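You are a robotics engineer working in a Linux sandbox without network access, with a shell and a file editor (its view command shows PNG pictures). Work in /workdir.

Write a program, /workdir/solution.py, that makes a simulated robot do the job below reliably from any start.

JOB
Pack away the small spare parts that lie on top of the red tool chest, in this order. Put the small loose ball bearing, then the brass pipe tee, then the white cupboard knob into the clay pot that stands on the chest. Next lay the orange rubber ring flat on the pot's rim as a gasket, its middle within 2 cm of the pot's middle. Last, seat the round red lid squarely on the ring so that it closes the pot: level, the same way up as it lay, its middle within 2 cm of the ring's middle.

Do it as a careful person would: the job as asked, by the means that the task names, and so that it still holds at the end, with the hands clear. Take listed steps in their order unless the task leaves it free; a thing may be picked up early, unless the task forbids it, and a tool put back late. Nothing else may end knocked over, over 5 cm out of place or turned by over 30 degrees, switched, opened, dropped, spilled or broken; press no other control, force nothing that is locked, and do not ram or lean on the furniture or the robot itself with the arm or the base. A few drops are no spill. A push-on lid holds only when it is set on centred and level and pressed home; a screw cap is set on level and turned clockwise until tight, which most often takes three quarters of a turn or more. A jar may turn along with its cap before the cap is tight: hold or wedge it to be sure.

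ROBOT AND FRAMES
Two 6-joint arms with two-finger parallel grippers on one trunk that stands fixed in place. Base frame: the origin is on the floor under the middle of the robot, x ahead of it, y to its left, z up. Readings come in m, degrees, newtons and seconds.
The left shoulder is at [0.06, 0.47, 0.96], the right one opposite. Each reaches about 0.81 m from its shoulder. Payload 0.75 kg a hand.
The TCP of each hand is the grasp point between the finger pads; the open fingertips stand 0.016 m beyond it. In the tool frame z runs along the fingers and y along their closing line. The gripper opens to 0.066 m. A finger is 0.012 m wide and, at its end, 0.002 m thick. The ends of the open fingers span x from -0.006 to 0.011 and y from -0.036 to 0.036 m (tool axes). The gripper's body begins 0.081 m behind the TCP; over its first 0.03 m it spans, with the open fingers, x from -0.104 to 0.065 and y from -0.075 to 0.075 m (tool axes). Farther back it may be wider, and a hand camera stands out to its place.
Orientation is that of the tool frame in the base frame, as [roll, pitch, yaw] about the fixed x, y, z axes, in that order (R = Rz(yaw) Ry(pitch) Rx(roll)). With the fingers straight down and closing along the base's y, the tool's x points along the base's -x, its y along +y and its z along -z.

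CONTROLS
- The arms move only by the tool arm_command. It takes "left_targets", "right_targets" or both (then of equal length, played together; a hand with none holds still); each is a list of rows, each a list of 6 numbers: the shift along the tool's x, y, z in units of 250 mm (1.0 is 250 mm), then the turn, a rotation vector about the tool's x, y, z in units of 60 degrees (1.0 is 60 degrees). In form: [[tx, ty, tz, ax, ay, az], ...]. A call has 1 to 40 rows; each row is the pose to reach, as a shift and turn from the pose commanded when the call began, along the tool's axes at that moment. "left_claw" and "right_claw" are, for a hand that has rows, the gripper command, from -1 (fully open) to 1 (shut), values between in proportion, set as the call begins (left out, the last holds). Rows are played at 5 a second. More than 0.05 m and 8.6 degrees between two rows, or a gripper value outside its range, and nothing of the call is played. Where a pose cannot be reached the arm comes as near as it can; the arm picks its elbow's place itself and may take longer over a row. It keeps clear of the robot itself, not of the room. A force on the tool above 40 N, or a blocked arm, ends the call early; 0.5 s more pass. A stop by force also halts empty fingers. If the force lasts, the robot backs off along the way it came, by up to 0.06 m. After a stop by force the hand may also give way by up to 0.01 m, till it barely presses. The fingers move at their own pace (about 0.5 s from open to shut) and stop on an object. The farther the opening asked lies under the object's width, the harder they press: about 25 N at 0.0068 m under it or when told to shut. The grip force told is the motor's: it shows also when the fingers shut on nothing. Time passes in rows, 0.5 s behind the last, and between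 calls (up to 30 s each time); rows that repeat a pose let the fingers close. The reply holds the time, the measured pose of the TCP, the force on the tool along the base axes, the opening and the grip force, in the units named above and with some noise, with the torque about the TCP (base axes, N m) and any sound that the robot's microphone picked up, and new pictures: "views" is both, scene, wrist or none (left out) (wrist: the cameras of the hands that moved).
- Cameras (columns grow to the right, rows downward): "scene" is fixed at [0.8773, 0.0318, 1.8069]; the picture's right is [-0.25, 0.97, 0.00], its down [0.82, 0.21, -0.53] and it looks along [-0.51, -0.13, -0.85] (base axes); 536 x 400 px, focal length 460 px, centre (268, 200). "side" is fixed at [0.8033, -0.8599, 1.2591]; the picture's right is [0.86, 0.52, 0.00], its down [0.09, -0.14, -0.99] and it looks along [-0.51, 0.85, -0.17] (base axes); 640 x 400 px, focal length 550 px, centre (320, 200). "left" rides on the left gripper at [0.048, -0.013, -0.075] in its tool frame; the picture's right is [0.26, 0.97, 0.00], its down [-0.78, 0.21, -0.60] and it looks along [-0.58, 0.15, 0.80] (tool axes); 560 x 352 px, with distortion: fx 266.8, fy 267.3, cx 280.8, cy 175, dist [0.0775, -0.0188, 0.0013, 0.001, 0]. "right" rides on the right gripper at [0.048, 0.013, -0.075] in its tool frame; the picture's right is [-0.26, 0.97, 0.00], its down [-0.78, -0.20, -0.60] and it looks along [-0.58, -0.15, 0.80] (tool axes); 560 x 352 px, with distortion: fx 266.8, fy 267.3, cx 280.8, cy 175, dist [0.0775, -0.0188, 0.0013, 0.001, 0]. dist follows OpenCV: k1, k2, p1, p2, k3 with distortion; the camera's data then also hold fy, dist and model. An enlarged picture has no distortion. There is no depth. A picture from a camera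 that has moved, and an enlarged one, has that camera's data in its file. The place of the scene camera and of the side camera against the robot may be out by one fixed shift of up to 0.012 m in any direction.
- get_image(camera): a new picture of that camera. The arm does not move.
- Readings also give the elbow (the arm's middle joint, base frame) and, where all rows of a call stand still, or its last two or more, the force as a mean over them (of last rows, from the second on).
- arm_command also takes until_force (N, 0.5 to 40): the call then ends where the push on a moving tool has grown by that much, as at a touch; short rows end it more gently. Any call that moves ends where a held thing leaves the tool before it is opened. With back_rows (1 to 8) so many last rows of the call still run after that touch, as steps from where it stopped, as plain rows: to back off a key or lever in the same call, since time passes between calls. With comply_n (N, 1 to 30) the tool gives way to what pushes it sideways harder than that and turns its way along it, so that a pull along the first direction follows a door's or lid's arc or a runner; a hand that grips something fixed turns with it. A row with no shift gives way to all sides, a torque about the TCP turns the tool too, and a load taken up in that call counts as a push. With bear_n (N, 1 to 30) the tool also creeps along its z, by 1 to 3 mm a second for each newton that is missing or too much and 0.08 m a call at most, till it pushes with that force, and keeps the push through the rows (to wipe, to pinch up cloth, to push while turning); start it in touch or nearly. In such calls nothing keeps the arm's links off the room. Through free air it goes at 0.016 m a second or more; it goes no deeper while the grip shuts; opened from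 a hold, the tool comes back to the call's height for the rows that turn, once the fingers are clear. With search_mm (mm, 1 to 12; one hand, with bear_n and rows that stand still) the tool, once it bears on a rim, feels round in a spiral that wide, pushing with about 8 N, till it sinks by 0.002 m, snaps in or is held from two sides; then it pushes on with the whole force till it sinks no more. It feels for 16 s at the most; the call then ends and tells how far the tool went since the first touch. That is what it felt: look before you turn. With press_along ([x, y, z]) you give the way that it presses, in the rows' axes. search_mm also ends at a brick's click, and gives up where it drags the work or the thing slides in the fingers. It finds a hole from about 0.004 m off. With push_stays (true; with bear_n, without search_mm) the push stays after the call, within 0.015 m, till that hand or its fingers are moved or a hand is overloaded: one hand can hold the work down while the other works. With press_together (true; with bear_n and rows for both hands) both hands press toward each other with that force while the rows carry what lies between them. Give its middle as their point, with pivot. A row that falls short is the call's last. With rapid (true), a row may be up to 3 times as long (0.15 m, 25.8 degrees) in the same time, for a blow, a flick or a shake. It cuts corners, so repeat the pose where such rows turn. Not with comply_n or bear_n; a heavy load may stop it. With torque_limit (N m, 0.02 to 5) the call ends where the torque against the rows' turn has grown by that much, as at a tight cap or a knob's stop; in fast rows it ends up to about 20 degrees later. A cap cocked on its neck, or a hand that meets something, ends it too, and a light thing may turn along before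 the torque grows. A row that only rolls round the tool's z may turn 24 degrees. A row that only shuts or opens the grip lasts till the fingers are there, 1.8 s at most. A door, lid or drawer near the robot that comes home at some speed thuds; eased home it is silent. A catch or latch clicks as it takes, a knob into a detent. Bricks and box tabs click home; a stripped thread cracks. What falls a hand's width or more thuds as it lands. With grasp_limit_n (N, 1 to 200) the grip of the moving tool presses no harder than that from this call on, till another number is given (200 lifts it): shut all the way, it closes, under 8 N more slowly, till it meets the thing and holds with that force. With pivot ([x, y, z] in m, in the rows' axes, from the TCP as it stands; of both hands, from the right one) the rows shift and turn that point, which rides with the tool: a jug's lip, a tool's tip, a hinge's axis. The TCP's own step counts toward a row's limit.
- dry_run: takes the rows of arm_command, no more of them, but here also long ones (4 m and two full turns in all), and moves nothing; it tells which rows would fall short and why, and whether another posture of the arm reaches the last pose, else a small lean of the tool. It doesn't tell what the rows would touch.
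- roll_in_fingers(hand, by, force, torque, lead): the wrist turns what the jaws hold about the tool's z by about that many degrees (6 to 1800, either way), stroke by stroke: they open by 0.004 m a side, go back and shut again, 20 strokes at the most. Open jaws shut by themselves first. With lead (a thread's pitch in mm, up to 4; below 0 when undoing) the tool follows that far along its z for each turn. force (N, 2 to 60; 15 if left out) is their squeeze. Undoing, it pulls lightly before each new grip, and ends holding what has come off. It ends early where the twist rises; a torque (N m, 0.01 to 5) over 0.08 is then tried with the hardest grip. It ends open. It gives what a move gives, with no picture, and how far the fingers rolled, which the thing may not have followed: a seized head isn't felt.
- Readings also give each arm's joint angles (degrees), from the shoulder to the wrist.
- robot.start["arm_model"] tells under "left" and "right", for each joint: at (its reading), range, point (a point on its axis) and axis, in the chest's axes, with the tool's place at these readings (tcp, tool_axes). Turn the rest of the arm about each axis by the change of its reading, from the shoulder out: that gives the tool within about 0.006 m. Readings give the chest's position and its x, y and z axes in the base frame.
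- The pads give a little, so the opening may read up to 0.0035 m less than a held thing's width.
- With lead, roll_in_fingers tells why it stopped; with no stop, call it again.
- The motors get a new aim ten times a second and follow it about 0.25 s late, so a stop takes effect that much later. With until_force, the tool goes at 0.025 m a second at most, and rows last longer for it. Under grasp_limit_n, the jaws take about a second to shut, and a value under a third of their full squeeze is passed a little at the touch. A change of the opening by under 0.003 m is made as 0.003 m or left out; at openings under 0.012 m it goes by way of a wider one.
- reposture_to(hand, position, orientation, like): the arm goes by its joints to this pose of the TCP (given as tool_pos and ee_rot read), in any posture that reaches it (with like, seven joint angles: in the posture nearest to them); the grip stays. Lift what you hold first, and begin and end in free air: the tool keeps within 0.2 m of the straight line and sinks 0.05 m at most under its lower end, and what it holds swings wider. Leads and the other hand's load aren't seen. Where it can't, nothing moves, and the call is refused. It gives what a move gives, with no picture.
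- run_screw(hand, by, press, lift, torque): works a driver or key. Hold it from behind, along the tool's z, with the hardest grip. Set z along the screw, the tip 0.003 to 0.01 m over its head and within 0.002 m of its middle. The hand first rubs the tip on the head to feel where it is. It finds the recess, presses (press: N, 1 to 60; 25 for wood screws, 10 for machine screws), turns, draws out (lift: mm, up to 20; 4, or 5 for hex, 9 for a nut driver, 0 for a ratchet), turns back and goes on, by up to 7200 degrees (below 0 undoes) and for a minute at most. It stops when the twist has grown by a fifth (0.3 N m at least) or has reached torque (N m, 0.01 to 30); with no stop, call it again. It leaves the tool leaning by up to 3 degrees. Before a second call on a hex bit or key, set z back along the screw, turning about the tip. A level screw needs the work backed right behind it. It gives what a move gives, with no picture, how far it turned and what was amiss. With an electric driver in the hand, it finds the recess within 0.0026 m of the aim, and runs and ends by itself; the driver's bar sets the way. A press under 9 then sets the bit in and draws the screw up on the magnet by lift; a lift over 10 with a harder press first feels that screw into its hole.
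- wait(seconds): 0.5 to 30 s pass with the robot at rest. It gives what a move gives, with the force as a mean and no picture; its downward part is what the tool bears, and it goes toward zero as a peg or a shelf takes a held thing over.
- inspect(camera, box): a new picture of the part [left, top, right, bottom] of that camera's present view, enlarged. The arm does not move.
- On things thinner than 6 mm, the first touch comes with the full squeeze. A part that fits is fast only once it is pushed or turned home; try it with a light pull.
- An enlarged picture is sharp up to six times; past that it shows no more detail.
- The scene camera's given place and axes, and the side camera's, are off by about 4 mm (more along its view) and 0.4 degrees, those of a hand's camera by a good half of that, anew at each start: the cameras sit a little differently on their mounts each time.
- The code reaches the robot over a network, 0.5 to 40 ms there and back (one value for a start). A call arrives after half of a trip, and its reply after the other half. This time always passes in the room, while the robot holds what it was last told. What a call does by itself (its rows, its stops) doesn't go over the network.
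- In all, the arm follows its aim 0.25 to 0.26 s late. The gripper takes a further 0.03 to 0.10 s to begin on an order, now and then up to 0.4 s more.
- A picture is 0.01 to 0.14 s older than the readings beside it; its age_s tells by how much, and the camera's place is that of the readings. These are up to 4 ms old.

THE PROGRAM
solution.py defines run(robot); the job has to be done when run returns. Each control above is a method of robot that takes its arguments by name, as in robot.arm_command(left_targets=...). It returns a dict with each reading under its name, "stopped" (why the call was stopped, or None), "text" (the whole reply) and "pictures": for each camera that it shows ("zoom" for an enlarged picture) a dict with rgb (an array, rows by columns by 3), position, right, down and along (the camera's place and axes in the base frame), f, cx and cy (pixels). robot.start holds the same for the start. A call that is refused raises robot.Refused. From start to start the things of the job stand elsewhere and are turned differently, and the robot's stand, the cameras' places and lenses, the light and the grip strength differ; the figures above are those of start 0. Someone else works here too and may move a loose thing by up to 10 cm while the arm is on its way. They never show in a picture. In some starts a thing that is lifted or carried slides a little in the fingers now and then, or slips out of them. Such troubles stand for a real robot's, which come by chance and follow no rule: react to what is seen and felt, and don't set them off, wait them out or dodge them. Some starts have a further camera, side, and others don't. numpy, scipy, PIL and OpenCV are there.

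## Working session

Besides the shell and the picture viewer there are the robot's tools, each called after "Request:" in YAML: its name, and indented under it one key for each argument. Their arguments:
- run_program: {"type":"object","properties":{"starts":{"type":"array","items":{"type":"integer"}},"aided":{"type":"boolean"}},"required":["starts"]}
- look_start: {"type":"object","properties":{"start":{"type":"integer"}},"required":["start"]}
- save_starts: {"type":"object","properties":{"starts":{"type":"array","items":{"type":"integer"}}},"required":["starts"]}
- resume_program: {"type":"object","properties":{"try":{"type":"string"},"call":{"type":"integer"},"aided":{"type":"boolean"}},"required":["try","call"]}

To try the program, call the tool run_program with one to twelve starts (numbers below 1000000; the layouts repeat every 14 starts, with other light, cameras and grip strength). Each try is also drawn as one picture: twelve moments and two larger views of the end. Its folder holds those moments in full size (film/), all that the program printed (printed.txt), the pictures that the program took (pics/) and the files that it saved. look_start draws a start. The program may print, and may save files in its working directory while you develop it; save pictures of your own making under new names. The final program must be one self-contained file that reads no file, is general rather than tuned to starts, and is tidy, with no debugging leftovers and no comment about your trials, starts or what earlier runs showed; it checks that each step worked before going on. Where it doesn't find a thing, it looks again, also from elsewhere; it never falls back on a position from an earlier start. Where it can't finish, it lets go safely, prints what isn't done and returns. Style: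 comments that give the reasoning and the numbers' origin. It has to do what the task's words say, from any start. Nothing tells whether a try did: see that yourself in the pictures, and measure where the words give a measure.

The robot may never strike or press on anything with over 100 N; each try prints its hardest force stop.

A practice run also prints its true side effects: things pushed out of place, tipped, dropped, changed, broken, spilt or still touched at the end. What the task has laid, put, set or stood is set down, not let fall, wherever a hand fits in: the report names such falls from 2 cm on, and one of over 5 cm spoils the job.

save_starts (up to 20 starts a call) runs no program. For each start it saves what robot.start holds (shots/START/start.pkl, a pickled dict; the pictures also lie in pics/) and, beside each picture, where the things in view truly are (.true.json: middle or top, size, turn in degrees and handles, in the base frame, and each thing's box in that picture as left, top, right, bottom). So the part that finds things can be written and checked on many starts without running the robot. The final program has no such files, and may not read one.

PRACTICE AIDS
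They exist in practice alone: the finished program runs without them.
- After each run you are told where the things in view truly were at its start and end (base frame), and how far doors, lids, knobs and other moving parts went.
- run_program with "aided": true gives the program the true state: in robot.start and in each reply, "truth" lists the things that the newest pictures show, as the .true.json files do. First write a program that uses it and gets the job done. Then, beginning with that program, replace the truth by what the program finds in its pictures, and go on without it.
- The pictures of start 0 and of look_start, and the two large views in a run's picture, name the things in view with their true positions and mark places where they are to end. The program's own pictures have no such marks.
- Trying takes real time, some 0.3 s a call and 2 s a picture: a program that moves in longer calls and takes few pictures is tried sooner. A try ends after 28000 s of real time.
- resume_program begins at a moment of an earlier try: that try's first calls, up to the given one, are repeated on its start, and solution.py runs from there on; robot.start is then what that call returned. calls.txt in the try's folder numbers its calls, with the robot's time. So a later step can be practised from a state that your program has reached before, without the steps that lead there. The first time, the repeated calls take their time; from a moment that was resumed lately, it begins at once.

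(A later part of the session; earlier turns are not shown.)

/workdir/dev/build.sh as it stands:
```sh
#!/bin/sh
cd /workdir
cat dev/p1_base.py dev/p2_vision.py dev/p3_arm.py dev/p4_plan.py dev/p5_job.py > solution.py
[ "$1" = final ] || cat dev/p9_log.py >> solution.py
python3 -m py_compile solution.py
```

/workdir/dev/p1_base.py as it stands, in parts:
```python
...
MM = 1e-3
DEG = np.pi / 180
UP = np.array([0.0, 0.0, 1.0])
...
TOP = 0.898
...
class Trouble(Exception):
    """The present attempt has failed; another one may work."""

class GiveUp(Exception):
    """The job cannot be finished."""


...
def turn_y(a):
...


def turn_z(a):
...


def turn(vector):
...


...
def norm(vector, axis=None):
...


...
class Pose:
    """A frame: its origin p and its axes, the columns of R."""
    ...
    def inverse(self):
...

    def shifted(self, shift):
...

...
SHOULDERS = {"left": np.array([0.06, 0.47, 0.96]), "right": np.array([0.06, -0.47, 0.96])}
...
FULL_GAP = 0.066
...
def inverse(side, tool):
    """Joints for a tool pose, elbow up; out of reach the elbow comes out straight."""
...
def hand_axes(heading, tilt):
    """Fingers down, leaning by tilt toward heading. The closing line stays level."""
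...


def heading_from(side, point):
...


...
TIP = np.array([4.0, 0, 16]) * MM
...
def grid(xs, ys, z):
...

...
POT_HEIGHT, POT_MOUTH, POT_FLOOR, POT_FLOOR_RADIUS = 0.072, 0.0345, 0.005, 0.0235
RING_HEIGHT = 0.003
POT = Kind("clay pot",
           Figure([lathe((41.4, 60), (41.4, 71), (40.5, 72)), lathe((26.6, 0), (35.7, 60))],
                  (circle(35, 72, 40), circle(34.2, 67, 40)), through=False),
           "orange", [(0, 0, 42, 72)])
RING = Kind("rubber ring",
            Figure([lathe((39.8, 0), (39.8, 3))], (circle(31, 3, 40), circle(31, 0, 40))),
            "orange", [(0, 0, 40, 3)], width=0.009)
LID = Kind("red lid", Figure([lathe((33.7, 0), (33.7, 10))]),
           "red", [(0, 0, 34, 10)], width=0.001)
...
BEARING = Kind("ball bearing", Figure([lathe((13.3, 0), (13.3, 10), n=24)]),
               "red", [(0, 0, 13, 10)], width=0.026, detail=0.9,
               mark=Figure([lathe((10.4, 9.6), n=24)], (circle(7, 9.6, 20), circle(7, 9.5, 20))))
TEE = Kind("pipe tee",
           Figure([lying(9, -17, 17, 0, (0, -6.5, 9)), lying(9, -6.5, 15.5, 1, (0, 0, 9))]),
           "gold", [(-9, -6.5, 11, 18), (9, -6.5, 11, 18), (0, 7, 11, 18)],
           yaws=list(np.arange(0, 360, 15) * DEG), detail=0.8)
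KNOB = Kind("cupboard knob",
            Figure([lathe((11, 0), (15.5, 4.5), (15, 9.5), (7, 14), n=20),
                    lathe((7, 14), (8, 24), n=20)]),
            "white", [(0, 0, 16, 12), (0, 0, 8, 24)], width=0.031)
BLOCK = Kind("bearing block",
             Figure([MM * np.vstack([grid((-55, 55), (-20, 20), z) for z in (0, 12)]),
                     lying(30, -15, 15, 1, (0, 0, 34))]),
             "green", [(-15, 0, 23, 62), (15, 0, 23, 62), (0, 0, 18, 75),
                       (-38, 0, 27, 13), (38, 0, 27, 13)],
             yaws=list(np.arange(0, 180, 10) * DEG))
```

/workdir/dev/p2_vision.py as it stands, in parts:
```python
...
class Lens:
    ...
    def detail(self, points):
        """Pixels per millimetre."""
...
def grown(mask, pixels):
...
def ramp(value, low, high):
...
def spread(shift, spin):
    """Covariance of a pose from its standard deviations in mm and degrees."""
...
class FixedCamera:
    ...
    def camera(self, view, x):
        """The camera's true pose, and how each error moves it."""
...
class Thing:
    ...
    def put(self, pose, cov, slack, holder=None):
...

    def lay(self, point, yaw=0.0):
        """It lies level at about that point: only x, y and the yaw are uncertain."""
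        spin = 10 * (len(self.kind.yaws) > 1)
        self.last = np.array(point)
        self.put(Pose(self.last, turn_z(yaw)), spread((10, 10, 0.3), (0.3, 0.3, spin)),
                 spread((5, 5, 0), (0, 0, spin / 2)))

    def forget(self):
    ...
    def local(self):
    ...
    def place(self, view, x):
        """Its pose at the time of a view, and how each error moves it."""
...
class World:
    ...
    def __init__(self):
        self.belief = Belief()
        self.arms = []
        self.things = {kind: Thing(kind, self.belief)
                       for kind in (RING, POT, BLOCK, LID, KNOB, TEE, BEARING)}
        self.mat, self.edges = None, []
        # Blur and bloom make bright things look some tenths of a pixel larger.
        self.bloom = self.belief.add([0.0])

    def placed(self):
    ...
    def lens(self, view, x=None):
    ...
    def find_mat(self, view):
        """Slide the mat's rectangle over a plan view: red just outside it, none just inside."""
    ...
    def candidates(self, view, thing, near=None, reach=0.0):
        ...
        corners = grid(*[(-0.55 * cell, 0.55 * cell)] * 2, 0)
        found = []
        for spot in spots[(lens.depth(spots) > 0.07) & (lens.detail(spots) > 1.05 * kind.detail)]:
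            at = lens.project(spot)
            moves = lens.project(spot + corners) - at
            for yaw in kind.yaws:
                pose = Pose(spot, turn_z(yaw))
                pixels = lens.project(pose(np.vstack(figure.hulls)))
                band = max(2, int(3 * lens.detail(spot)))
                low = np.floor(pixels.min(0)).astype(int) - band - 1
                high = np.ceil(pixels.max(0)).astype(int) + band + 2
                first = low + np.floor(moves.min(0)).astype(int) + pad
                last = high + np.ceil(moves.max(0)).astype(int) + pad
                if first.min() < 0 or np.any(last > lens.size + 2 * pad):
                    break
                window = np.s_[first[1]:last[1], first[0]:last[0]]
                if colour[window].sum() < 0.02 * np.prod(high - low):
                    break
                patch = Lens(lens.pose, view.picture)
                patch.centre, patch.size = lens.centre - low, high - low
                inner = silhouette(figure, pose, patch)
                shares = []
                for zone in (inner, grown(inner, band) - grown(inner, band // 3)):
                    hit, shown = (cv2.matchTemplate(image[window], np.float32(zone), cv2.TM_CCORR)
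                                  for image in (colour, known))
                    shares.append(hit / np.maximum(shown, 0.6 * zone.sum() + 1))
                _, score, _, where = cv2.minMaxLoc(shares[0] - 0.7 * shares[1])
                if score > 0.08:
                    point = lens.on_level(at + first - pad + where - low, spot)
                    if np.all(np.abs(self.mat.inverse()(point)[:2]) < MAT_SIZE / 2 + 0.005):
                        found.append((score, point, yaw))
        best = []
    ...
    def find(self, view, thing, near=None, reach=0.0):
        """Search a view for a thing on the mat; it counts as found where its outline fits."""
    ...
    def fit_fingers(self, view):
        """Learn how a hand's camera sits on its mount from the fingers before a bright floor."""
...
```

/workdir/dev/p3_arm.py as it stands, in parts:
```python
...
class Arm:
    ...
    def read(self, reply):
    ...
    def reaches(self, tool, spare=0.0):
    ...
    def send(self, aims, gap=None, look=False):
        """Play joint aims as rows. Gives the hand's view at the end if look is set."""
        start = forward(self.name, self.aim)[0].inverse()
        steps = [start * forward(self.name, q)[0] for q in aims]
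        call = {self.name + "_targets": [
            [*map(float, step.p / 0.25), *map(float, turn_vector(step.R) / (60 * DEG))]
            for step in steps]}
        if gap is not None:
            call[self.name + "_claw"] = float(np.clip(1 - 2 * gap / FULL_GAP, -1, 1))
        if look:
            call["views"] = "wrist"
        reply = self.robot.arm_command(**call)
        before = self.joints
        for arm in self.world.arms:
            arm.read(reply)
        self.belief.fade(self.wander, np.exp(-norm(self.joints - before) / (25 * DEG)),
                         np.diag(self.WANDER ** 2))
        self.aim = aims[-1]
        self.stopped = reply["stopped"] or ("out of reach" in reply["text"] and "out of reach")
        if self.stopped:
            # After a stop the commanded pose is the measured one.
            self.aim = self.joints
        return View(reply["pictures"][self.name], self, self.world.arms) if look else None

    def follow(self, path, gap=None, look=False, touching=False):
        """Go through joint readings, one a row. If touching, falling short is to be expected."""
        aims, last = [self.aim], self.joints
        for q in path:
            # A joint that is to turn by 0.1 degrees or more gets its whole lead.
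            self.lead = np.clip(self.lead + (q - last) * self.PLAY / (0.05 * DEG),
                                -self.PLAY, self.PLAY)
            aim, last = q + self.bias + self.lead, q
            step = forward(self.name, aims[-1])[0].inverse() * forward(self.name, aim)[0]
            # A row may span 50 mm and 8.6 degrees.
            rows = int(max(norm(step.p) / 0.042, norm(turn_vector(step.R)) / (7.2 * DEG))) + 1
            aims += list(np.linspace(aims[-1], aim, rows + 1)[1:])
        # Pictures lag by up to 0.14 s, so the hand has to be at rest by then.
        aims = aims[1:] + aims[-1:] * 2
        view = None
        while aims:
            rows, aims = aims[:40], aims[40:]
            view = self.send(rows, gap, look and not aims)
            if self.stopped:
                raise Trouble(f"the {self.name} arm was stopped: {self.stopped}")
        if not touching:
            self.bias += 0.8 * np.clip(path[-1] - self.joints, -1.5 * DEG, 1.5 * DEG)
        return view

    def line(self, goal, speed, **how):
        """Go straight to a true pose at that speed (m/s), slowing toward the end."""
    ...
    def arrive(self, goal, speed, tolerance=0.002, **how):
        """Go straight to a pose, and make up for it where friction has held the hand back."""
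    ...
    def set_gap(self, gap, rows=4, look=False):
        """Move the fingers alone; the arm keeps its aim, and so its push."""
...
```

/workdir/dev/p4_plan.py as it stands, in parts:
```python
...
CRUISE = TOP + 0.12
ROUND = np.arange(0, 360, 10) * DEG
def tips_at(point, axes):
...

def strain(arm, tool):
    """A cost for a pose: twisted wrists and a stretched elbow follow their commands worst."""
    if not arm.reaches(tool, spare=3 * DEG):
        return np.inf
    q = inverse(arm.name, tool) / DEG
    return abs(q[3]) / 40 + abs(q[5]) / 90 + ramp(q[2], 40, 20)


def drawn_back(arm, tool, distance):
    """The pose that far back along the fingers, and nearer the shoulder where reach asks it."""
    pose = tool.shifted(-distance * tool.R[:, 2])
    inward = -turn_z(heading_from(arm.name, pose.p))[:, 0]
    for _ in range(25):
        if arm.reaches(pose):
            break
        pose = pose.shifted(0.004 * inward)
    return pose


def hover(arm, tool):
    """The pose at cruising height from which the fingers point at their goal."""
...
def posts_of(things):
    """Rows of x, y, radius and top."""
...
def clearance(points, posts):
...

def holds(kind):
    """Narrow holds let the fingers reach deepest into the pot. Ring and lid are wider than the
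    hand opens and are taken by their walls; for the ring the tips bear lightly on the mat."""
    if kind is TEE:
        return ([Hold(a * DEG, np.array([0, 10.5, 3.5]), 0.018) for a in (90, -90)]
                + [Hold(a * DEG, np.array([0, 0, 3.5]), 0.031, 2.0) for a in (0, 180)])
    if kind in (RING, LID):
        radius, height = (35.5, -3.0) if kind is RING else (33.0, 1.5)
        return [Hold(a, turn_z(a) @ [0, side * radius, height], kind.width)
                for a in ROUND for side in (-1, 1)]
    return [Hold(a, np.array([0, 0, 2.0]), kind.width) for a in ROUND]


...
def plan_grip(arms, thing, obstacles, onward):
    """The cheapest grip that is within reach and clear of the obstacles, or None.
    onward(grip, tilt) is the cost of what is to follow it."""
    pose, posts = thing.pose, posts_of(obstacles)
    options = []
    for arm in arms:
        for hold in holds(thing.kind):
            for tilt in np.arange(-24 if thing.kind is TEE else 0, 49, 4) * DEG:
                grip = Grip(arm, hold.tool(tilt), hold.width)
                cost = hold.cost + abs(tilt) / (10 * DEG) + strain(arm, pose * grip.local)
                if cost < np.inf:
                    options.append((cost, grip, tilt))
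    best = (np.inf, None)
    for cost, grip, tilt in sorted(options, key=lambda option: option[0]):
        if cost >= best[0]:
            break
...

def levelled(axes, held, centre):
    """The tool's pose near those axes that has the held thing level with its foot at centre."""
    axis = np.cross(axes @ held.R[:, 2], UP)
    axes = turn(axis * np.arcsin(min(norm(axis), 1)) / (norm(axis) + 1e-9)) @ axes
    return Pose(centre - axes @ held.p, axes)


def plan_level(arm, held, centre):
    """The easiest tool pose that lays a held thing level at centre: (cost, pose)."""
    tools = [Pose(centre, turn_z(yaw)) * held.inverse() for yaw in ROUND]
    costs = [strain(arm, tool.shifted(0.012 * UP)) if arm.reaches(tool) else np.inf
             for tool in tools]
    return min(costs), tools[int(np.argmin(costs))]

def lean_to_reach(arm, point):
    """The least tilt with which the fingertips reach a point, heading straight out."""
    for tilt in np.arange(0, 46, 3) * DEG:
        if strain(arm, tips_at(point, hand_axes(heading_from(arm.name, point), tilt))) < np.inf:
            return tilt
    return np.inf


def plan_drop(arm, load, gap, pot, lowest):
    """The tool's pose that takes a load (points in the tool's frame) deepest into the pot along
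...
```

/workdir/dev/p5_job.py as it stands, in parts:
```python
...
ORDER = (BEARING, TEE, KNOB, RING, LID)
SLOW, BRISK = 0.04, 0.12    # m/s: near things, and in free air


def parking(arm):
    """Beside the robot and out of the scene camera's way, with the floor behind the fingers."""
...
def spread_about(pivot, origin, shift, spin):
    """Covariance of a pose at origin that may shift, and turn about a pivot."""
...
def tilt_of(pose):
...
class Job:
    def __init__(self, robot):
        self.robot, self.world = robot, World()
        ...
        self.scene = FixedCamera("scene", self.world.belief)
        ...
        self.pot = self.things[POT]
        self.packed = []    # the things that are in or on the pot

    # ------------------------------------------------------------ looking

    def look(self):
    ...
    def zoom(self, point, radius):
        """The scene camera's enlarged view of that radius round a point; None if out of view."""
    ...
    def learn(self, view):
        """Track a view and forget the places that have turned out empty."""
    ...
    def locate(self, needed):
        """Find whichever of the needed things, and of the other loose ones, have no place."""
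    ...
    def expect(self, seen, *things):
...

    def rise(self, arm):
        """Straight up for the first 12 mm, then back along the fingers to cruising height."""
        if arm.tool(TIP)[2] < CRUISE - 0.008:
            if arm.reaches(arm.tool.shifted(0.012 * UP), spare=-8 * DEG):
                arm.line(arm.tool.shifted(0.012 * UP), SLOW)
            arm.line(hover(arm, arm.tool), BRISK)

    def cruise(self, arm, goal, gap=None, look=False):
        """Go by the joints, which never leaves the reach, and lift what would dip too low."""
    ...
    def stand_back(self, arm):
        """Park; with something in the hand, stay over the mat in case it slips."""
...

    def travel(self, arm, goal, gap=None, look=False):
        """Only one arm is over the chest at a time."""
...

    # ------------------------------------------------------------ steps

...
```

View /tmp/a.png

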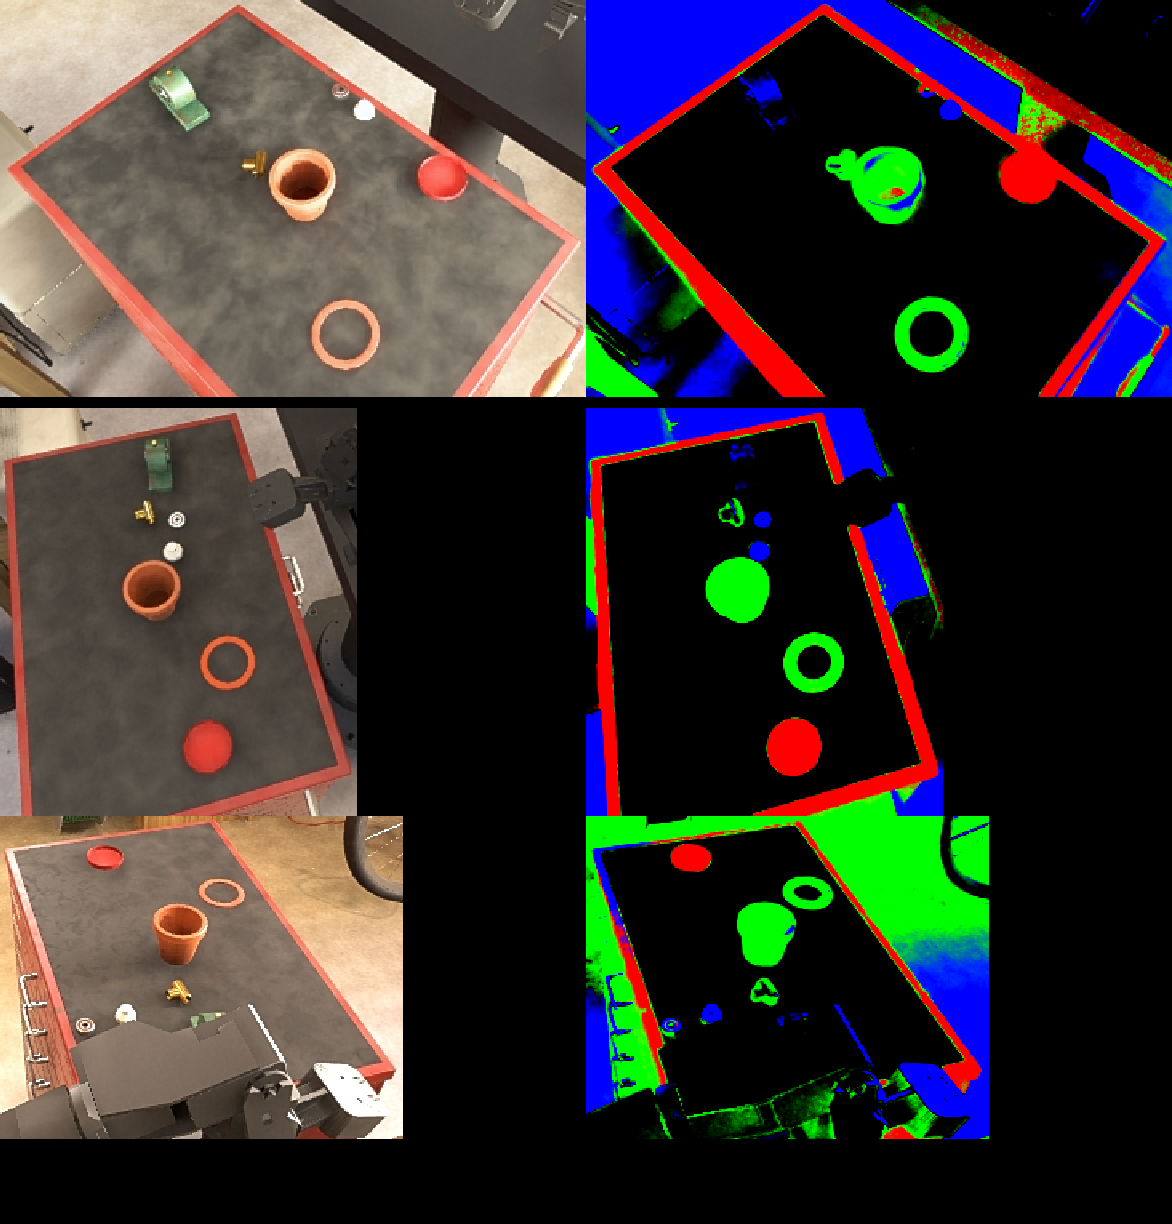

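```bash
cd /workdir; python3 - <<'E'
import sys; sys.path.insert(0,'dev'); from sub import sub
sub('p1_base.py','(0, 0, 8, 24)], width=0.031)','(0, 0, 8, 24)], width=0.031, detail=0.8)')
sub('p2_vision.py',
'band = max(2, int(3 * lens.detail(spot)))','band = 2 + max(2, int(2 * lens.detail(spot)))',
'''                for zone in (inner, grown(inner, band) - grown(inner, band // 3)):
''','''                # Colours bleed by 2 px, so the band that should be free of them begins there.
                for zone in (inner, grown(inner, band) - grown(inner, 2)):
''',
'for kind in (RING, POT, BLOCK, LID, KNOB, TEE, BEARING)}','for kind in (RING, POT, BLOCK, LID, BEARING, TEE, KNOB)}')
sub('p3_arm.py',
'''    def follow(self, path, gap=None, look=False, touching=False):''','''    def follow(self, path, gap=None, look=False, touching=False, retries=2):''',
'''            if self.stopped:
                raise Trouble(f"the {self.name} arm was stopped: {self.stopped}")
''','''            if not self.stopped:
                continue
            if "left the tool" in self.stopped:
                raise Slip("it has slipped out of the fingers")
            if "force" not in self.stopped or touching or not retries:
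                raise Trouble(f"the {self.name} arm was {self.stopped}")
            # The joints' friction alone can read as 40 N, so the rest is tried at half speed.
            rest = path[int(np.argmin(norm(np.array(path) - self.joints, 1))):]
            halves = [q for a, b in zip([self.joints] + rest, rest) for q in ((a + b) / 2, b)]
            return self.follow(halves, gap, look, retries=retries - 1)
''',
'''and "out of reach")''','''and "too short")''')
sub('p1_base.py','''class GiveUp(''','''class Slip(Trouble):
    """The hand has lost what it held."""


class GiveUp(''')
sub('p4_plan.py',
'''def strain(arm, tool):
    """A cost for a pose: twisted wrists and a stretched elbow follow their commands worst."""
    if not arm.reaches(tool, spare=3 * DEG):
        return np.inf
    q = inverse(arm.name, tool) / DEG
    return abs(q[3]) / 40 + abs(q[5]) / 90 + ramp(q[2], 40, 20)
''','''def strain(arm, tool, spare=0.003):
    """A cost for a pose: twisted wrists and a stretched elbow follow their commands worst."""
    if not arm.reaches(tool, spare):
        return np.inf
    q = inverse(arm.name, tool) / DEG
    return abs(q[3]) / 40 + abs(q[5]) / 90 + 2 * ramp(q[2], 38, 20)
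''',
'''        if arm.reaches(pose):
            break
        pose = pose.shifted(0.004 * inward)
''','''        if arm.reaches(pose, min(0.2 * distance, 0.015)):
            break
        pose = pose.shifted(0.002 * inward)
''','for _ in range(25):','for _ in range(50):',
'np.arange(-24 if thing.kind is TEE else 0, 49, 4)','np.arange(-24 if thing.kind is TEE else 0, 45, 4)',
'''def levelled(axes, held, centre):
    """The tool's pose near those axes that has the held thing level with its foot at centre."""
    axis = np.cross(axes @ held.R[:, 2], UP)
    axes = turn(axis * np.arcsin(min(norm(axis), 1)) / (norm(axis) + 1e-9)) @ axes
    return Pose(centre - axes @ held.p, axes)


def plan_level(arm, held, centre):
    """The easiest tool pose that lays a held thing level at centre: (cost, pose)."""
    tools = [Pose(centre, turn_z(yaw)) * held.inverse() for yaw in ROUND]
    costs = [strain(arm, tool.shifted(0.012 * UP)) if arm.reaches(tool) else np.inf
             for tool in tools]
''','''def plan_level(arm, held, centre, spare):
    """The easiest tool pose that lays a held thing level at centre: (cost, pose)."""
    tools = [Pose(centre, turn_z(yaw)) * held.inverse() for yaw in ROUND]
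    costs = [strain(arm, tool.shifted(0.012 * UP), spare) if arm.reaches(tool) else np.inf
             for tool in tools]
''',
'''        if strain(arm, tips_at(point, hand_axes(heading_from(arm.name, point), tilt))) < np.inf:
''','''        if arm.reaches(tips_at(point, hand_axes(heading_from(arm.name, point), tilt)), 0.008):
''',
'''def holds(kind):''','''def holds(kind, on_mat):''',
'''(35.5, -3.0) if kind is RING''','''(35.5, -3.0 * on_mat) if kind is RING''',
'for hold in holds(thing.kind):','for hold in holds(thing.kind, pose.p[2] < TOP + 0.03):')
s=open('dev/p5_job.py').read()
head=s[:s.index('    # ------------------------------------------------------------ steps')]
tail='''    # ------------------------------------------------------------ choosing

    def seat_of(self, thing):
        """The point where the ring's or the lid's foot belongs."""
        if thing.kind is LID:
            return np.append(self.things[RING].pose.p[:2], TOP + POT_HEIGHT + RING_HEIGHT)
        return self.pot.pose.p + POT_HEIGHT * UP

    def lean_at_pot(self, arm):
        return lean_to_reach(arm, self.pot.pose.p + (POT_HEIGHT - 0.01) * UP)

    def free_spots(self, thing):
        """Spots on the mat with room for a hand, best first for the arm nearest the pot."""
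        taker = min(self.arms, key=self.lean_at_pot)
        posts = posts_of(other for other in self.world.placed() if other is not thing)

        def cost(spot):
            # Both hands lean in from their shoulders' side, so the room is needed there.
            ways = [spot + part * (SHOULDERS[arm.name] - spot) * [1, 1, 0] + 0.02 * UP
                    for arm in self.arms for part in (0, 0.1, 0.2)]
            room = min(clearance(np.array(ways), posts[posts[:, 3] > TOP + 0.02]) - 0.02,
                       clearance(spot[None] - 0.1 * UP, posts))
            leans = [lean_to_reach(arm, spot) / (10 * DEG) * (1 + (arm is taker))
                     for arm in self.arms]
            return sum(leans) + 12 * ramp(room, 0.08, 0.04) + 100 * (room < 0.045)

        return sorted(self.world.mat(grid(np.arange(-0.145, 0.1, 0.025),
                                          np.arange(-0.25, 0.26, 0.025), 0)), key=cost)

    def choose_grip(self, thing):
        """A grip with which that arm can finish the step or, failing that, pass the thing on."""
        flat = thing.kind in (RING, LID)
        leans = {arm: self.lean_at_pot(arm) for arm in self.arms}
        nearest = min(self.arms, key=leans.get)
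        obstacles = [other for other in self.world.placed() if other is not thing
                     and (thing.pose.p[2] < TOP + 0.03 or other not in [self.pot, *self.packed])]

        def plan(arms, goal):
            costs = {}

            def onward(grip, tilt):
                held = grip.local.inverse()
                key = (grip.arm, tilt, held.p[1] > 0)
                if key not in costs:
                    # 15 mm of reach are kept for how the thing comes to sit in the fingers.
                    costs[key] = (plan_level(grip.arm, held, goal, 0.015)[0] if goal is not None
                                  else leans[grip.arm] / (6 * DEG))
                return costs[key]

            return plan_grip(arms, thing, obstacles, onward)

        grip = plan([arm for arm in self.arms if arm is nearest or leans[arm] < MOST_LEAN],
                    self.seat_of(thing) if flat else None)
        grip = grip or plan(self.arms, self.free_spots(thing)[0])
        if grip is None:
            raise Trouble("no arm can get at it")
        return grip

    # ------------------------------------------------------------ steps

    def prepare(self):
        """Park, learn how the hands' cameras sit, and find the mat."""
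        for arm in self.arms:
            for tilt in (0, -12, 12):
                pose = parking(arm)
                pose = Pose(pose.p, pose.R @ turn_y(tilt * DEG))
                if self.world.fit_fingers(self.cruise(arm, pose, FULL_GAP, look=True)):
                    break
        if not any(self.world.find_mat(self.look()) for _ in range(3)):
            raise GiveUp("the chest's top is not in view")
        self.locate([self.things[kind] for kind in (POT, *ORDER)])

    def pick(self, thing):
        grip = self.choose_grip(thing)
        arm, planned = grip.arm, thing.pose.p

        def goal(back=0.0):
            return drawn_back(arm, thing.pose * grip.local, back)

        def check(view):
            self.expect(self.learn(view), thing)
            if norm(thing.pose.p - planned) > 0.02:
                raise Trouble("it lies elsewhere than the grip was planned for")

        check(self.travel(arm, hover(arm, goal()), FULL_GAP, look=True))
        if arm.tool(TIP)[2] > goal(0.06)(TIP)[2]:
            check(arm.line(goal(0.05), BRISK, look=True))
        check(arm.line(goal(0.028), SLOW, gap=grip.opening, look=True))
        arm.arrive(goal(0.012), SLOW)
        arm.line(goal(), SLOW, touching=True)
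        arm.set_gap(0)
        # The pads give, so the gap reads up to 3.5 mm less than the width.
        if not -0.005 < arm.gap - grip.width < 0.003:
            arm.set_gap(grip.opening)
            thing.forget()
            raise Trouble("the fingers missed it")
        # Closing has drawn the thing onto the hand's middle plane, and may have turned it.
        held = arm.tool.inverse() * thing.pose
        held.p[1] = grip.local.inverse().p[1]
        thing.put(held, spread_about(TIP, held.p, (1.5, 0.7, 1.5), 4),
                  spread_about(TIP, held.p, (2, 0.3, 2), 4), arm)
        thing.width = grip.width
        self.check_hold(thing, self.learn(self.rise(arm, look=True)))

    def check_hold(self, thing, seen):
        """The gap tells whether a thing is still held; for the lid's thin wall, the camera."""
        if thing not in seen if thing.kind is LID else thing.holder.gap < 0.3 * thing.width:
            raise Slip("it is not in the fingers")

    def put_in_pot(self, thing):
        """Lower a part as far as the fingers fit, and let go. False if the arm can't reach."""
        arm, pot = thing.holder, self.pot
        load = thing.local(np.vstack(thing.kind.body.hulls)[::2])
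        gap = max(thing.width, arm.gap) + 0.004
        # The parts already in the pot could lie on top of each other.
        lowest = TOP + POT_FLOOR + sum(t.kind.posts[-1][3] * MM for t in self.packed)
        tool = plan_drop(arm, load, gap, pot.pose.p, lowest)
        if tool is None:
            return False
        tool = tool.shifted(-pot.pose.p)
        # This far back along the fingers the load is 10 mm clear of the rim.
        outside = (POT_HEIGHT + 0.01 - tool(load)[:, 2].min()) / -tool.R[2, 2]

        def goal(back=0.0):
            return tool.shifted(pot.pose.p - back * tool.R[:, 2])

        def check(view):
            seen = self.learn(view)
            self.check_hold(thing, seen)
            self.expect(seen, pot)

        check(self.travel(arm, hover(arm, goal()), look=True))
        check(arm.line(drawn_back(arm, goal(), outside), BRISK, look=True))
        check(arm.line(goal(outside / 2), SLOW, look=True))
        arm.line(goal(), SLOW, touching=True)
        self.check_hold(thing, ())
        arm.set_gap(gap)
        thing.forget()
        self.packed.append(thing)
        arm.line(goal(outside / 2), SLOW)
        self.learn(arm.line(hover(arm, goal()), BRISK, look=True))
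        view = self.zoom(pot.last, 0.11)
        if view and self.world.find(view, thing):
            self.packed.remove(thing)
            raise Trouble("it lies beside the pot")
        return True

    def lay_down(self, thing, seat, base=None):
        """Set the held thing down level with its foot at seat(), on the mat or on a base.
        False if the arm can't reach."""
        arm = thing.holder
        cost, tool = plan_level(arm, thing.local, seat(), 0.002)
        if cost == np.inf:
            return False

        def goal(height):
            return Pose(seat() + height * UP - tool.R @ thing.local.p, tool.R)

        def check(view):
            seen = self.learn(view)
            if base:
                seen |= self.learn(self.zoom(seat(), 0.075))
                self.expect(seen, base)
            self.check_hold(thing, seen)

        check(self.travel(arm, hover(arm, goal(0.012)), look=True))
        # A thing that has turned in the fingers hangs lower on one side.
        if tilt_of(thing.pose) > 5 * DEG:
            cost, tool = plan_level(arm, thing.local, seat(), 0.002)
            if cost == np.inf:
                return False
            check(self.travel(arm, hover(arm, goal(0.012)), look=True))
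        check(arm.line(goal(0.014), BRISK, look=True))
        for tries_left in (2, 1, 0):
            arm.arrive(goal(0.007), SLOW)
            # The arm gives 0.5 N for each mm, so aiming 3 mm low makes a light, sure touch.
            check(arm.line(goal(-0.003), SLOW, look=True, touching=True))
            off = thing.pose.p - seat()
            if not (base and tries_left) or (norm(off[:2]) < 0.002 and off[2] < 0.004):
                break
            arm.line(arm.tool.shifted(0.008 * UP), SLOW)
        pose = thing.pose
        arm.set_gap(thing.width + 0.009)
        thing.lay(np.append(pose.p[:2], seat()[2]), np.arctan2(pose.R[1, 0], pose.R[0, 0]), 2)
        self.rise(arm)
        seen = self.learn(arm.set_gap(FULL_GAP, look=True))
        if base:
            self.check_seat(thing, seen)
        return True

    def check_seat(self, thing, seen):
        """Ring or lid counts as placed once its outline fits, level and at its seat's height."""
        seen = seen | self.learn(self.zoom(self.pot.last + POT_HEIGHT * UP, 0.075))
        self.expect(seen, self.pot, thing)
        off = norm((thing.pose.p - self.seat_of(thing))[:2])
        # 20 mm are allowed, but the lid covers the ring's hole only when it is within 3 mm.
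        if off > (0.005 if self.attempts[thing] < 3 else 0.015):
            raise Trouble(f"it lies {off / MM:.0f} mm off the middle")
        self.packed.append(thing)

    def set_aside(self, thing):
        """Put the held thing on the mat, where both arms can take it up."""
        for spot in self.free_spots(thing)[:60:4]:
            if self.lay_down(thing, lambda: spot):
                return
        raise Trouble("there is no spot to put it down")

    def advance(self, thing):
        """One attempt at getting a thing to its place."""
        for other in map(self.held_by, self.arms):
            if other not in (None, thing):
                self.set_aside(other)
        self.locate([thing, self.pot])
        if not thing.holder:
            self.pick(thing)
        leans = [self.lean_at_pot(arm) for arm in self.arms]
        if self.lean_at_pot(thing.holder) <= max(MOST_LEAN, min(leans)):
            if (self.lay_down(thing, lambda: self.seat_of(thing), self.pot)
                    if thing.kind in (RING, LID) else self.put_in_pot(thing)):
                return
        self.set_aside(thing)

    def to_do(self):
        return [self.things[kind] for kind in ORDER if self.things[kind] not in self.packed]

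    def work(self):
        while self.to_do():
            thing = self.to_do()[0]
            self.attempts[thing] += 1
            if self.attempts[thing] > 8:
                raise GiveUp(f"the {thing.kind.name} could not be put in its place")
            try:
                self.advance(thing)
            except (Trouble, self.robot.Refused) as trouble:
                print(f"{thing.kind.name}: {trouble}")
                if isinstance(trouble, Slip):
                    thing.forget()
                for arm in self.arms:
                    self.rise(arm)


def run(robot):
    job = Job(robot)
    try:
        job.prepare()
        job.work()
    except (GiveUp, Trouble) as reason:
        print(f"Not done: {reason}")
    for arm in job.arms:
        job.stand_back(arm)
'''
open('dev/p5_job.py','w').write(head+tail)
sub('p5_job.py','''        self.packed = []    # the things that are in or on the pot
''','''        self.packed = []    # the things that are in or on the pot
        self.attempts = dict.fromkeys(self.things.values(), 0)
''','''SLOW, BRISK = 0.04, 0.12    # m/s: near things, and in free air
''','''SLOW, BRISK = 0.04, 0.12    # m/s: near things, and in free air
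# Leaning more, the fingers hardly get into the pot and the camera looks past the chest.
MOST_LEAN = 31 * DEG
''','''    def rise(self, arm):
        """Straight up for the first 12 mm, then back along the fingers to cruising height."""
        if arm.tool(TIP)[2] < CRUISE - 0.008:
            if arm.reaches(arm.tool.shifted(0.012 * UP), spare=-8 * DEG):
                arm.line(arm.tool.shifted(0.012 * UP), SLOW)
            arm.line(hover(arm, arm.tool), BRISK)
''','''    def rise(self, arm, look=False):
        """Straight up for the first 12 mm, then back along the fingers to cruising height."""
        if arm.tool(TIP)[2] > CRUISE - 0.012:
            return None
        if arm.reaches(arm.tool.shifted(0.012 * UP), spare=-0.004):
            arm.line(arm.tool.shifted(0.012 * UP), SLOW)
        return arm.line(hover(arm, arm.tool), BRISK, look=look)
''')
sub('p2_vision.py','''    def lay(self, point, yaw=0.0):''','''    def lay(self, point, yaw=0.0, doubt=10):''',
'spread((10, 10, 0.3), (0.3, 0.3, spin))','spread((doubt, doubt, 0.3), (0.3, 0.3, spin))',
'''        self.last = np.array(point)
        self.put(Pose(self.last, turn_z(yaw))''','''        self.last = np.append(point[:2], TOP)
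        self.put(Pose(np.array(point), turn_z(yaw))''')
E
dev/build.sh; python3 dev/testdet.py 0 7 15 16 18
```

```text
0 True  pot:0.98/0.58 e1  lock:0.92/0.52 e2 y179 ring:0.90/0.24 e0   lid:0.89/0.44 e1  knob:-!  tee:-! ring:-! 4.3
7 True  pot:0.99/0.54 e11  lock:0.85/0.55 e13 y179 ring:0.93/0.22 e10   lid:1.00/0.38 e10  knob:-!  tee:-! ring:-! 4.8
15 True  pot:0.73/0.57 e6  lock:0.82/0.46 e7 y179 ring:0.90/0.26 e5   lid:0.76/0.37 e2  knob:-!  tee:-! ring:-! 4.4
16 True  pot:0.98/0.66 e18  lock:0.83/0.56 e25 y-174 ring:0.92/0.20 e18   lid:1.00/0.40 e19  knob:-!  tee:-! ring:-! 3.3
18 True  pot:0.98/0.54 e11  lock:-! ring:0.97/0.29 e13   lid:0.98/0.41 e10  knob:-!  tee:-! ring:-! 2.1
```

Request:
run_program:
  starts: [1,2,3,6,7,8]
  aided: true

```text
start 1: the program ran to its end; ended at 134 s after 75 calls; force stops 0; side effects: none; picture: runs/008_start1/film.png
truly, at the start (base frame, m): ball bearing middle [0.365, -0.046, 0.903], turned 14.0 degrees; clay pot middle [0.535, 0.045, 0.934], turned -26.0 degrees; pipe tee middle [0.541, -0.047, 0.907], turned -142.0 degrees; cupboard knob middle [0.369, 0.006, 0.91], turned -5.0 degrees; rubber jar ring middle [0.628, 0.202, 0.899], turned -37.0 degrees; spare jar lid middle [0.383, 0.162, 0.903], turned -146.0 degrees; bearing block middle [0.538, -0.22, 0.935], turned -98.0 degrees; tool chest spanners drawer middle [0.503, 0.02, 0.817], slid to 0.0 (shut 0.0, open 0.304)
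truly, at the end (base frame, m): ball bearing middle [0.541, 0.038, 0.909], turned 49.0 degrees; clay pot middle [0.535, 0.045, 0.934], turned -26.0 degrees; pipe tee middle [0.402, 0.016, 0.907], turned -121.0 degrees; cupboard knob middle [0.362, 0.001, 0.91], turned -10.0 degrees; rubber jar ring middle [0.628, 0.202, 0.899], turned -37.0 degrees; spare jar lid middle [0.383, 0.162, 0.903], turned -146.0 degrees
truly, parts that move: tool chest spanners drawer slides from 0 (shut) to 304 (open) mm: 0 at the start, 0 to 0 on the way, 0 at the end; tool chest sockets drawer slides from 0 (shut) to 304 (open) mm: 0 at the start, 0 to 0 on the way, 0 at the end; tool chest drivers drawer slides from 0 (shut) to 304 (open) mm: 0 at the start, 0 to 0 on the way, 0 at the end; tool chest pliers drawer slides from 0 (shut) to 304 (open) mm: 0 at the start, 0 to 0 on the way, 0 at the end; tool chest clamps drawer slides from 0 (shut) to 304 (open) mm: 0 at the start, 0 to 0 on the way, 0 at the end
ball bearing: the ball bearing is not seen where it was
pipe tee: the pipe tee is not seen where it was
pipe tee: the pipe tee is not seen where it was
pipe tee: the pipe tee is not seen where it was
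pipe tee: the pipe tee is not seen where it was
pipe tee: the pipe tee is not seen where it was
pipe tee: the pipe tee is not seen where it was
pipe tee: the pipe tee is not seen where it was
Not done: the pipe tee could not be put in its place
calls 76 real 201 cpu 21

start 2: the program ran to its end; ended at 254 s after 124 calls; force stops 0; side effects: none; picture: runs/008_start2/film.png
truly, at the start (base frame, m): ball bearing middle [0.441, -0.097, 0.903], turned -115.0 degrees; clay pot middle [0.499, 0.043, 0.934], turned -176.0 degrees; pipe tee middle [0.491, -0.123, 0.907], turned -86.0 degrees; cupboard knob middle [0.459, -0.04, 0.91], turned 139.0 degrees; rubber jar ring middle [0.414, 0.162, 0.899], turned -1.0 degrees; spare jar lid middle [0.468, 0.271, 0.903], turned 7.0 degrees; bearing block middle [0.45, -0.22, 0.935], turned -98.0 degrees; tool chest spanners drawer middle [0.453, 0.02, 0.817], slid to 0.0 (shut 0.0, open 0.304)
truly, at the end (base frame, m): ball bearing middle [0.503, 0.036, 0.909], turned -59.0 degrees; clay pot middle [0.499, 0.043, 0.934], turned -176.0 degrees; pipe tee middle [0.354, -0.003, 0.907], turned -79.0 degrees; cupboard knob middle [0.459, -0.04, 0.91], turned 139.0 degrees; rubber jar ring middle [0.414, 0.162, 0.899], turned -1.0 degrees; spare jar lid middle [0.468, 0.271, 0.903], turned 7.0 degrees
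truly, parts that move: tool chest spanners drawer slides from 0 (shut) to 304 (open) mm: 0 at the start, 0 to 0 on the way, 0 at the end; tool chest sockets drawer slides from 0 (shut) to 304 (open) mm: 0 at the start, 0 to 0 on the way, 0 at the end; tool chest drivers drawer slides from 0 (shut) to 304 (open) mm: 0 at the start, 0 to 0 on the way, 0 at the end; tool chest pliers drawer slides from 0 (shut) to 304 (open) mm: 0 at the start, 0 to 0 on the way, 0 at the end
ball bearing: the ball bearing is not seen where it was
pipe tee: it has slipped out of the fingers
pipe tee: the pipe tee is not seen where it was
pipe tee: the pipe tee is not seen where it was
pipe tee: the fingers missed it
pipe tee: the fingers missed it
pipe tee: the fingers missed it
pipe tee: the pipe tee is not seen where it was
Not done: the pipe tee could not be put in its place
calls 125 real 341 cpu 24

start 3: the program ran to its end; ended at 218 s after 126 calls; force stops 0; side effects: none; picture: runs/008_start3/film.png
truly, at the start (base frame, m): ball bearing middle [0.358, -0.133, 0.903], turned 122.0 degrees; clay pot middle [0.495, 0.047, 0.934], turned 49.0 degrees; pipe tee middle [0.475, -0.044, 0.907], turned 140.0 degrees; cupboard knob middle [0.374, 0.018, 0.91], turned -157.0 degrees; rubber jar ring middle [0.534, 0.238, 0.899], turned 6.0 degrees; spare jar lid middle [0.328, 0.256, 0.903], turned 172.0 degrees; bearing block middle [0.463, -0.22, 0.935], turned -98.0 degrees; tool chest spanners drawer middle [0.453, 0.02, 0.817], slid to 0.0 (shut 0.0, open 0.304)
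truly, at the end (base frame, m): ball bearing middle [0.488, 0.052, 0.909], turned 139.0 degrees; clay pot middle [0.495, 0.047, 0.934], turned 49.0 degrees; pipe tee middle [0.492, 0.042, 0.923], turned 126.0 degrees; cupboard knob middle [0.494, 0.041, 0.944], turned -144.0 degrees; rubber jar ring middle [0.495, 0.046, 0.971], turned -18.0 degrees; spare jar lid middle [0.496, 0.044, 0.978], turned 175.0 degrees
truly, parts that move: tool chest spanners drawer slides from 0 (shut) to 304 (open) mm: 0 at the start, 0 to 0 on the way, 0 at the end
pipe tee: the pipe tee is not seen where it was
pipe tee: the pipe tee is not seen where it was
calls 127 real 312 cpu 21

start 6: the program ran to its end; ended at 125 s after 76 calls; force stops 0; side effects: none; picture: runs/008_start6/film.png
truly, at the start (base frame, m): ball bearing middle [0.323, -0.148, 0.903], turned 8.0 degrees; clay pot middle [0.486, -0.06, 0.934], turned 90.0 degrees; pipe tee middle [0.477, -0.145, 0.907], turned -46.0 degrees; cupboard knob middle [0.416, -0.186, 0.91], turned 115.0 degrees; rubber jar ring middle [0.529, 0.202, 0.899], turned -110.0 degrees; spare jar lid middle [0.413, 0.164, 0.903], turned 53.0 degrees; bearing block middle [0.466, -0.32, 0.935], turned -98.0 degrees; tool chest spanners drawer middle [0.453, -0.08, 0.817], slid to 0.0 (shut 0.0, open 0.304)
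truly, at the end (base frame, m): ball bearing middle [0.496, -0.051, 0.917], turned -8.0 degrees; clay pot middle [0.486, -0.06, 0.934], turned 90.0 degrees; pipe tee middle [0.477, -0.145, 0.907], turned -46.0 degrees; cupboard knob middle [0.416, -0.186, 0.91], turned 115.0 degrees; rubber jar ring middle [0.529, 0.202, 0.899], turned -110.0 degrees; spare jar lid middle [0.413, 0.164, 0.903], turned 53.0 degrees; bearing block middle [0.466, -0.32, 0.935], turned -98.0 degrees
truly, parts that move: tool chest spanners drawer slides from 0 (shut) to 304 (open) mm: 0 at the start, 0 to 0 on the way, 0 at the end; tool chest sockets drawer slides from 0 (shut) to 304 (open) mm: 0 at the start, 0 to 0 on the way, 0 at the end; tool chest drivers drawer slides from 0 (shut) to 304 (open) mm: 0 at the start, 0 to 0 on the way, 0 at the end; tool chest pliers drawer slides from 0 (shut) to 304 (open) mm: 0 at the start, 0 to 0 on the way, 0 at the end; tool chest clamps drawer slides from 0 (shut) to 304 (open) mm: 0 at the start, 0 to 0 on the way, 0 at the end
ball bearing: the ball bearing is not seen where it was
pipe tee: the pipe tee is not seen where it was
pipe tee: the pipe tee is not seen where it was
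pipe tee: the pipe tee is not seen where it was
pipe tee: the pipe tee is not seen where it was
pipe tee: the pipe tee is not seen where it was
pipe tee: the pipe tee is not seen where it was
pipe tee: the pipe tee is not seen where it was
pipe tee: the pipe tee is not seen where it was
Not done: the pipe tee could not be put in its place
calls 77 real 182 cpu 25

start 7: the program ran to its end; ended at 248 s after 136 calls; force stops 0; side effects: none; picture: runs/008_start7/film.png
truly, at the start (base frame, m): ball bearing middle [0.474, -0.167, 0.903], turned -81.0 degrees; clay pot middle [0.521, -0.052, 0.934], turned -122.0 degrees; pipe tee middle [0.551, -0.169, 0.907], turned 6.0 degrees; cupboard knob middle [0.436, -0.07, 0.91], turned -106.0 degrees; rubber jar ring middle [0.664, 0.21, 0.899], turned -131.0 degrees; spare jar lid middle [0.415, 0.169, 0.903], turned 97.0 degrees; bearing block middle [0.54, -0.27, 0.935], turned -98.0 degrees; tool chest spanners drawer middle [0.503, -0.03, 0.817], slid to 0.0 (shut 0.0, open 0.304)
truly, at the end (base frame, m): ball bearing middle [0.524, -0.057, 0.909], turned 46.0 degrees; clay pot middle [0.524, -0.048, 0.934], turned -122.0 degrees; pipe tee middle [0.524, -0.04, 0.922], turned -55.0 degrees; cupboard knob middle [0.532, -0.038, 0.944], turned -56.0 degrees; rubber jar ring middle [0.524, -0.049, 0.971], turned -142.0 degrees; spare jar lid middle [0.523, -0.05, 0.978], turned 86.0 degrees
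truly, parts that move: tool chest spanners drawer slides from 0 (shut) to 304 (open) mm: 0 at the start, 0 to 0 on the way, 0 at the end; tool chest sockets drawer slides from 0 (shut) to 304 (open) mm: 0 at the start, 0 to 0 on the way, 0 at the end; tool chest drivers drawer slides from 0 (shut) to 304 (open) mm: 0 at the start, 0 to 0 on the way, 0 at the end; tool chest pliers drawer slides from 0 (shut) to 304 (open) mm: 0 at the start, 0 to 0 on the way, 0 at the end
pipe tee: the pipe tee is not seen where it was
pipe tee: the pipe tee is not seen where it was
calls 137 real 373 cpu 26

start 8: the program ran to its end; ended at 274 s after 147 calls; force stops 0; side effects: spare jar lid is still touched; picture: runs/008_start8/film.png
truly, at the start (base frame, m): ball bearing middle [0.313, -0.078, 0.903], turned -159.0 degrees; clay pot middle [0.494, -0.033, 0.934], turned 2.0 degrees; pipe tee middle [0.368, -0.026, 0.907], turned -160.0 degrees; cupboard knob middle [0.331, 0.074, 0.91], turned -94.0 degrees; rubber jar ring middle [0.511, 0.176, 0.899], turned 64.0 degrees; spare jar lid middle [0.393, 0.219, 0.903], turned 140.0 degrees; bearing block middle [0.39, -0.212, 0.935], turned -98.0 degrees; tool chest spanners drawer middle [0.453, 0.07, 0.817], slid to 0.0 (shut 0.0, open 0.304)
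truly, at the end (base frame, m): ball bearing middle [0.505, -0.021, 0.917], turned 138.0 degrees; clay pot middle [0.496, -0.033, 0.934], turned 3.0 degrees; pipe tee middle [0.497, -0.037, 0.921], turned -25.0 degrees; cupboard knob middle [0.497, -0.017, 0.943], turned -96.0 degrees; rubber jar ring middle [0.497, -0.034, 0.972], turned 28.0 degrees; spare jar lid middle [0.495, -0.035, 0.98], turned 102.0 degrees; bearing block middle [0.39, -0.212, 0.935], turned -98.0 degrees; tool chest spanners drawer middle [0.453, 0.07, 0.817], slid to 0.0 (shut 0.0, open 0.304); tool chest sockets drawer middle [0.45, 0.07, 0.747], slid to 0.0 (shut 0.0, open 0.304); tool chest drivers drawer middle [0.45, 0.07, 0.673], slid to 0.0 (shut 0.0, open 0.304)
truly, parts that move: tool chest spanners drawer slides from 0 (shut) to 304 (open) mm: 0 at the start, 0 to 0 on the way, 0 at the end; tool chest sockets drawer slides from 0 (shut) to 304 (open) mm: 0 at the start, 0 to 0 on the way, 0 at the end; tool chest drivers drawer slides from 0 (shut) to 304 (open) mm: 0 at the start, 0 to 0 on the way, 0 at the end; tool chest pliers drawer slides from 0 (shut) to 304 (open) mm: 0 at the start, 0 to 0 on the way, 0 at the end; tool chest clamps drawer slides from 0 (shut) to 304 (open) mm: 0 at the start, 0 to 0 on the way, 0 at the end
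pipe tee: the pipe tee is not seen where it was
pipe tee: the pipe tee is not seen where it was
pipe tee: the pipe tee is not seen where it was
red lid: it is not in the fingers
tion.py", line 1585, in <lambda>
    if (self.lay_down(thing, lambda: self.seat_of(thing), self.pot)
                                     ~~~~~~~~~~~~^^^^^^^
  File "solution.py", line 1373, in seat_of
    return np.append(self.things[RING].pose.p[:2], TOP + POT_HEIGHT + RING_HEIGHT)
                     ^^^^^^^^^^^^^^^^^^^^^^
  File "solution.py", line 546, in pose
    return self.holder.tool * self.local if self.holder else self.local
                                                             ^^^^^^^^^^
  File "solution.py", line 542, in local
    return self.rest.nudged(self.belief.mean[self.block])
           ^^^^^^^^^^^^^^^^
AttributeError: 'NoneType' object has no attribute 'nudged'

calls 148 real 397 cpu 28
```

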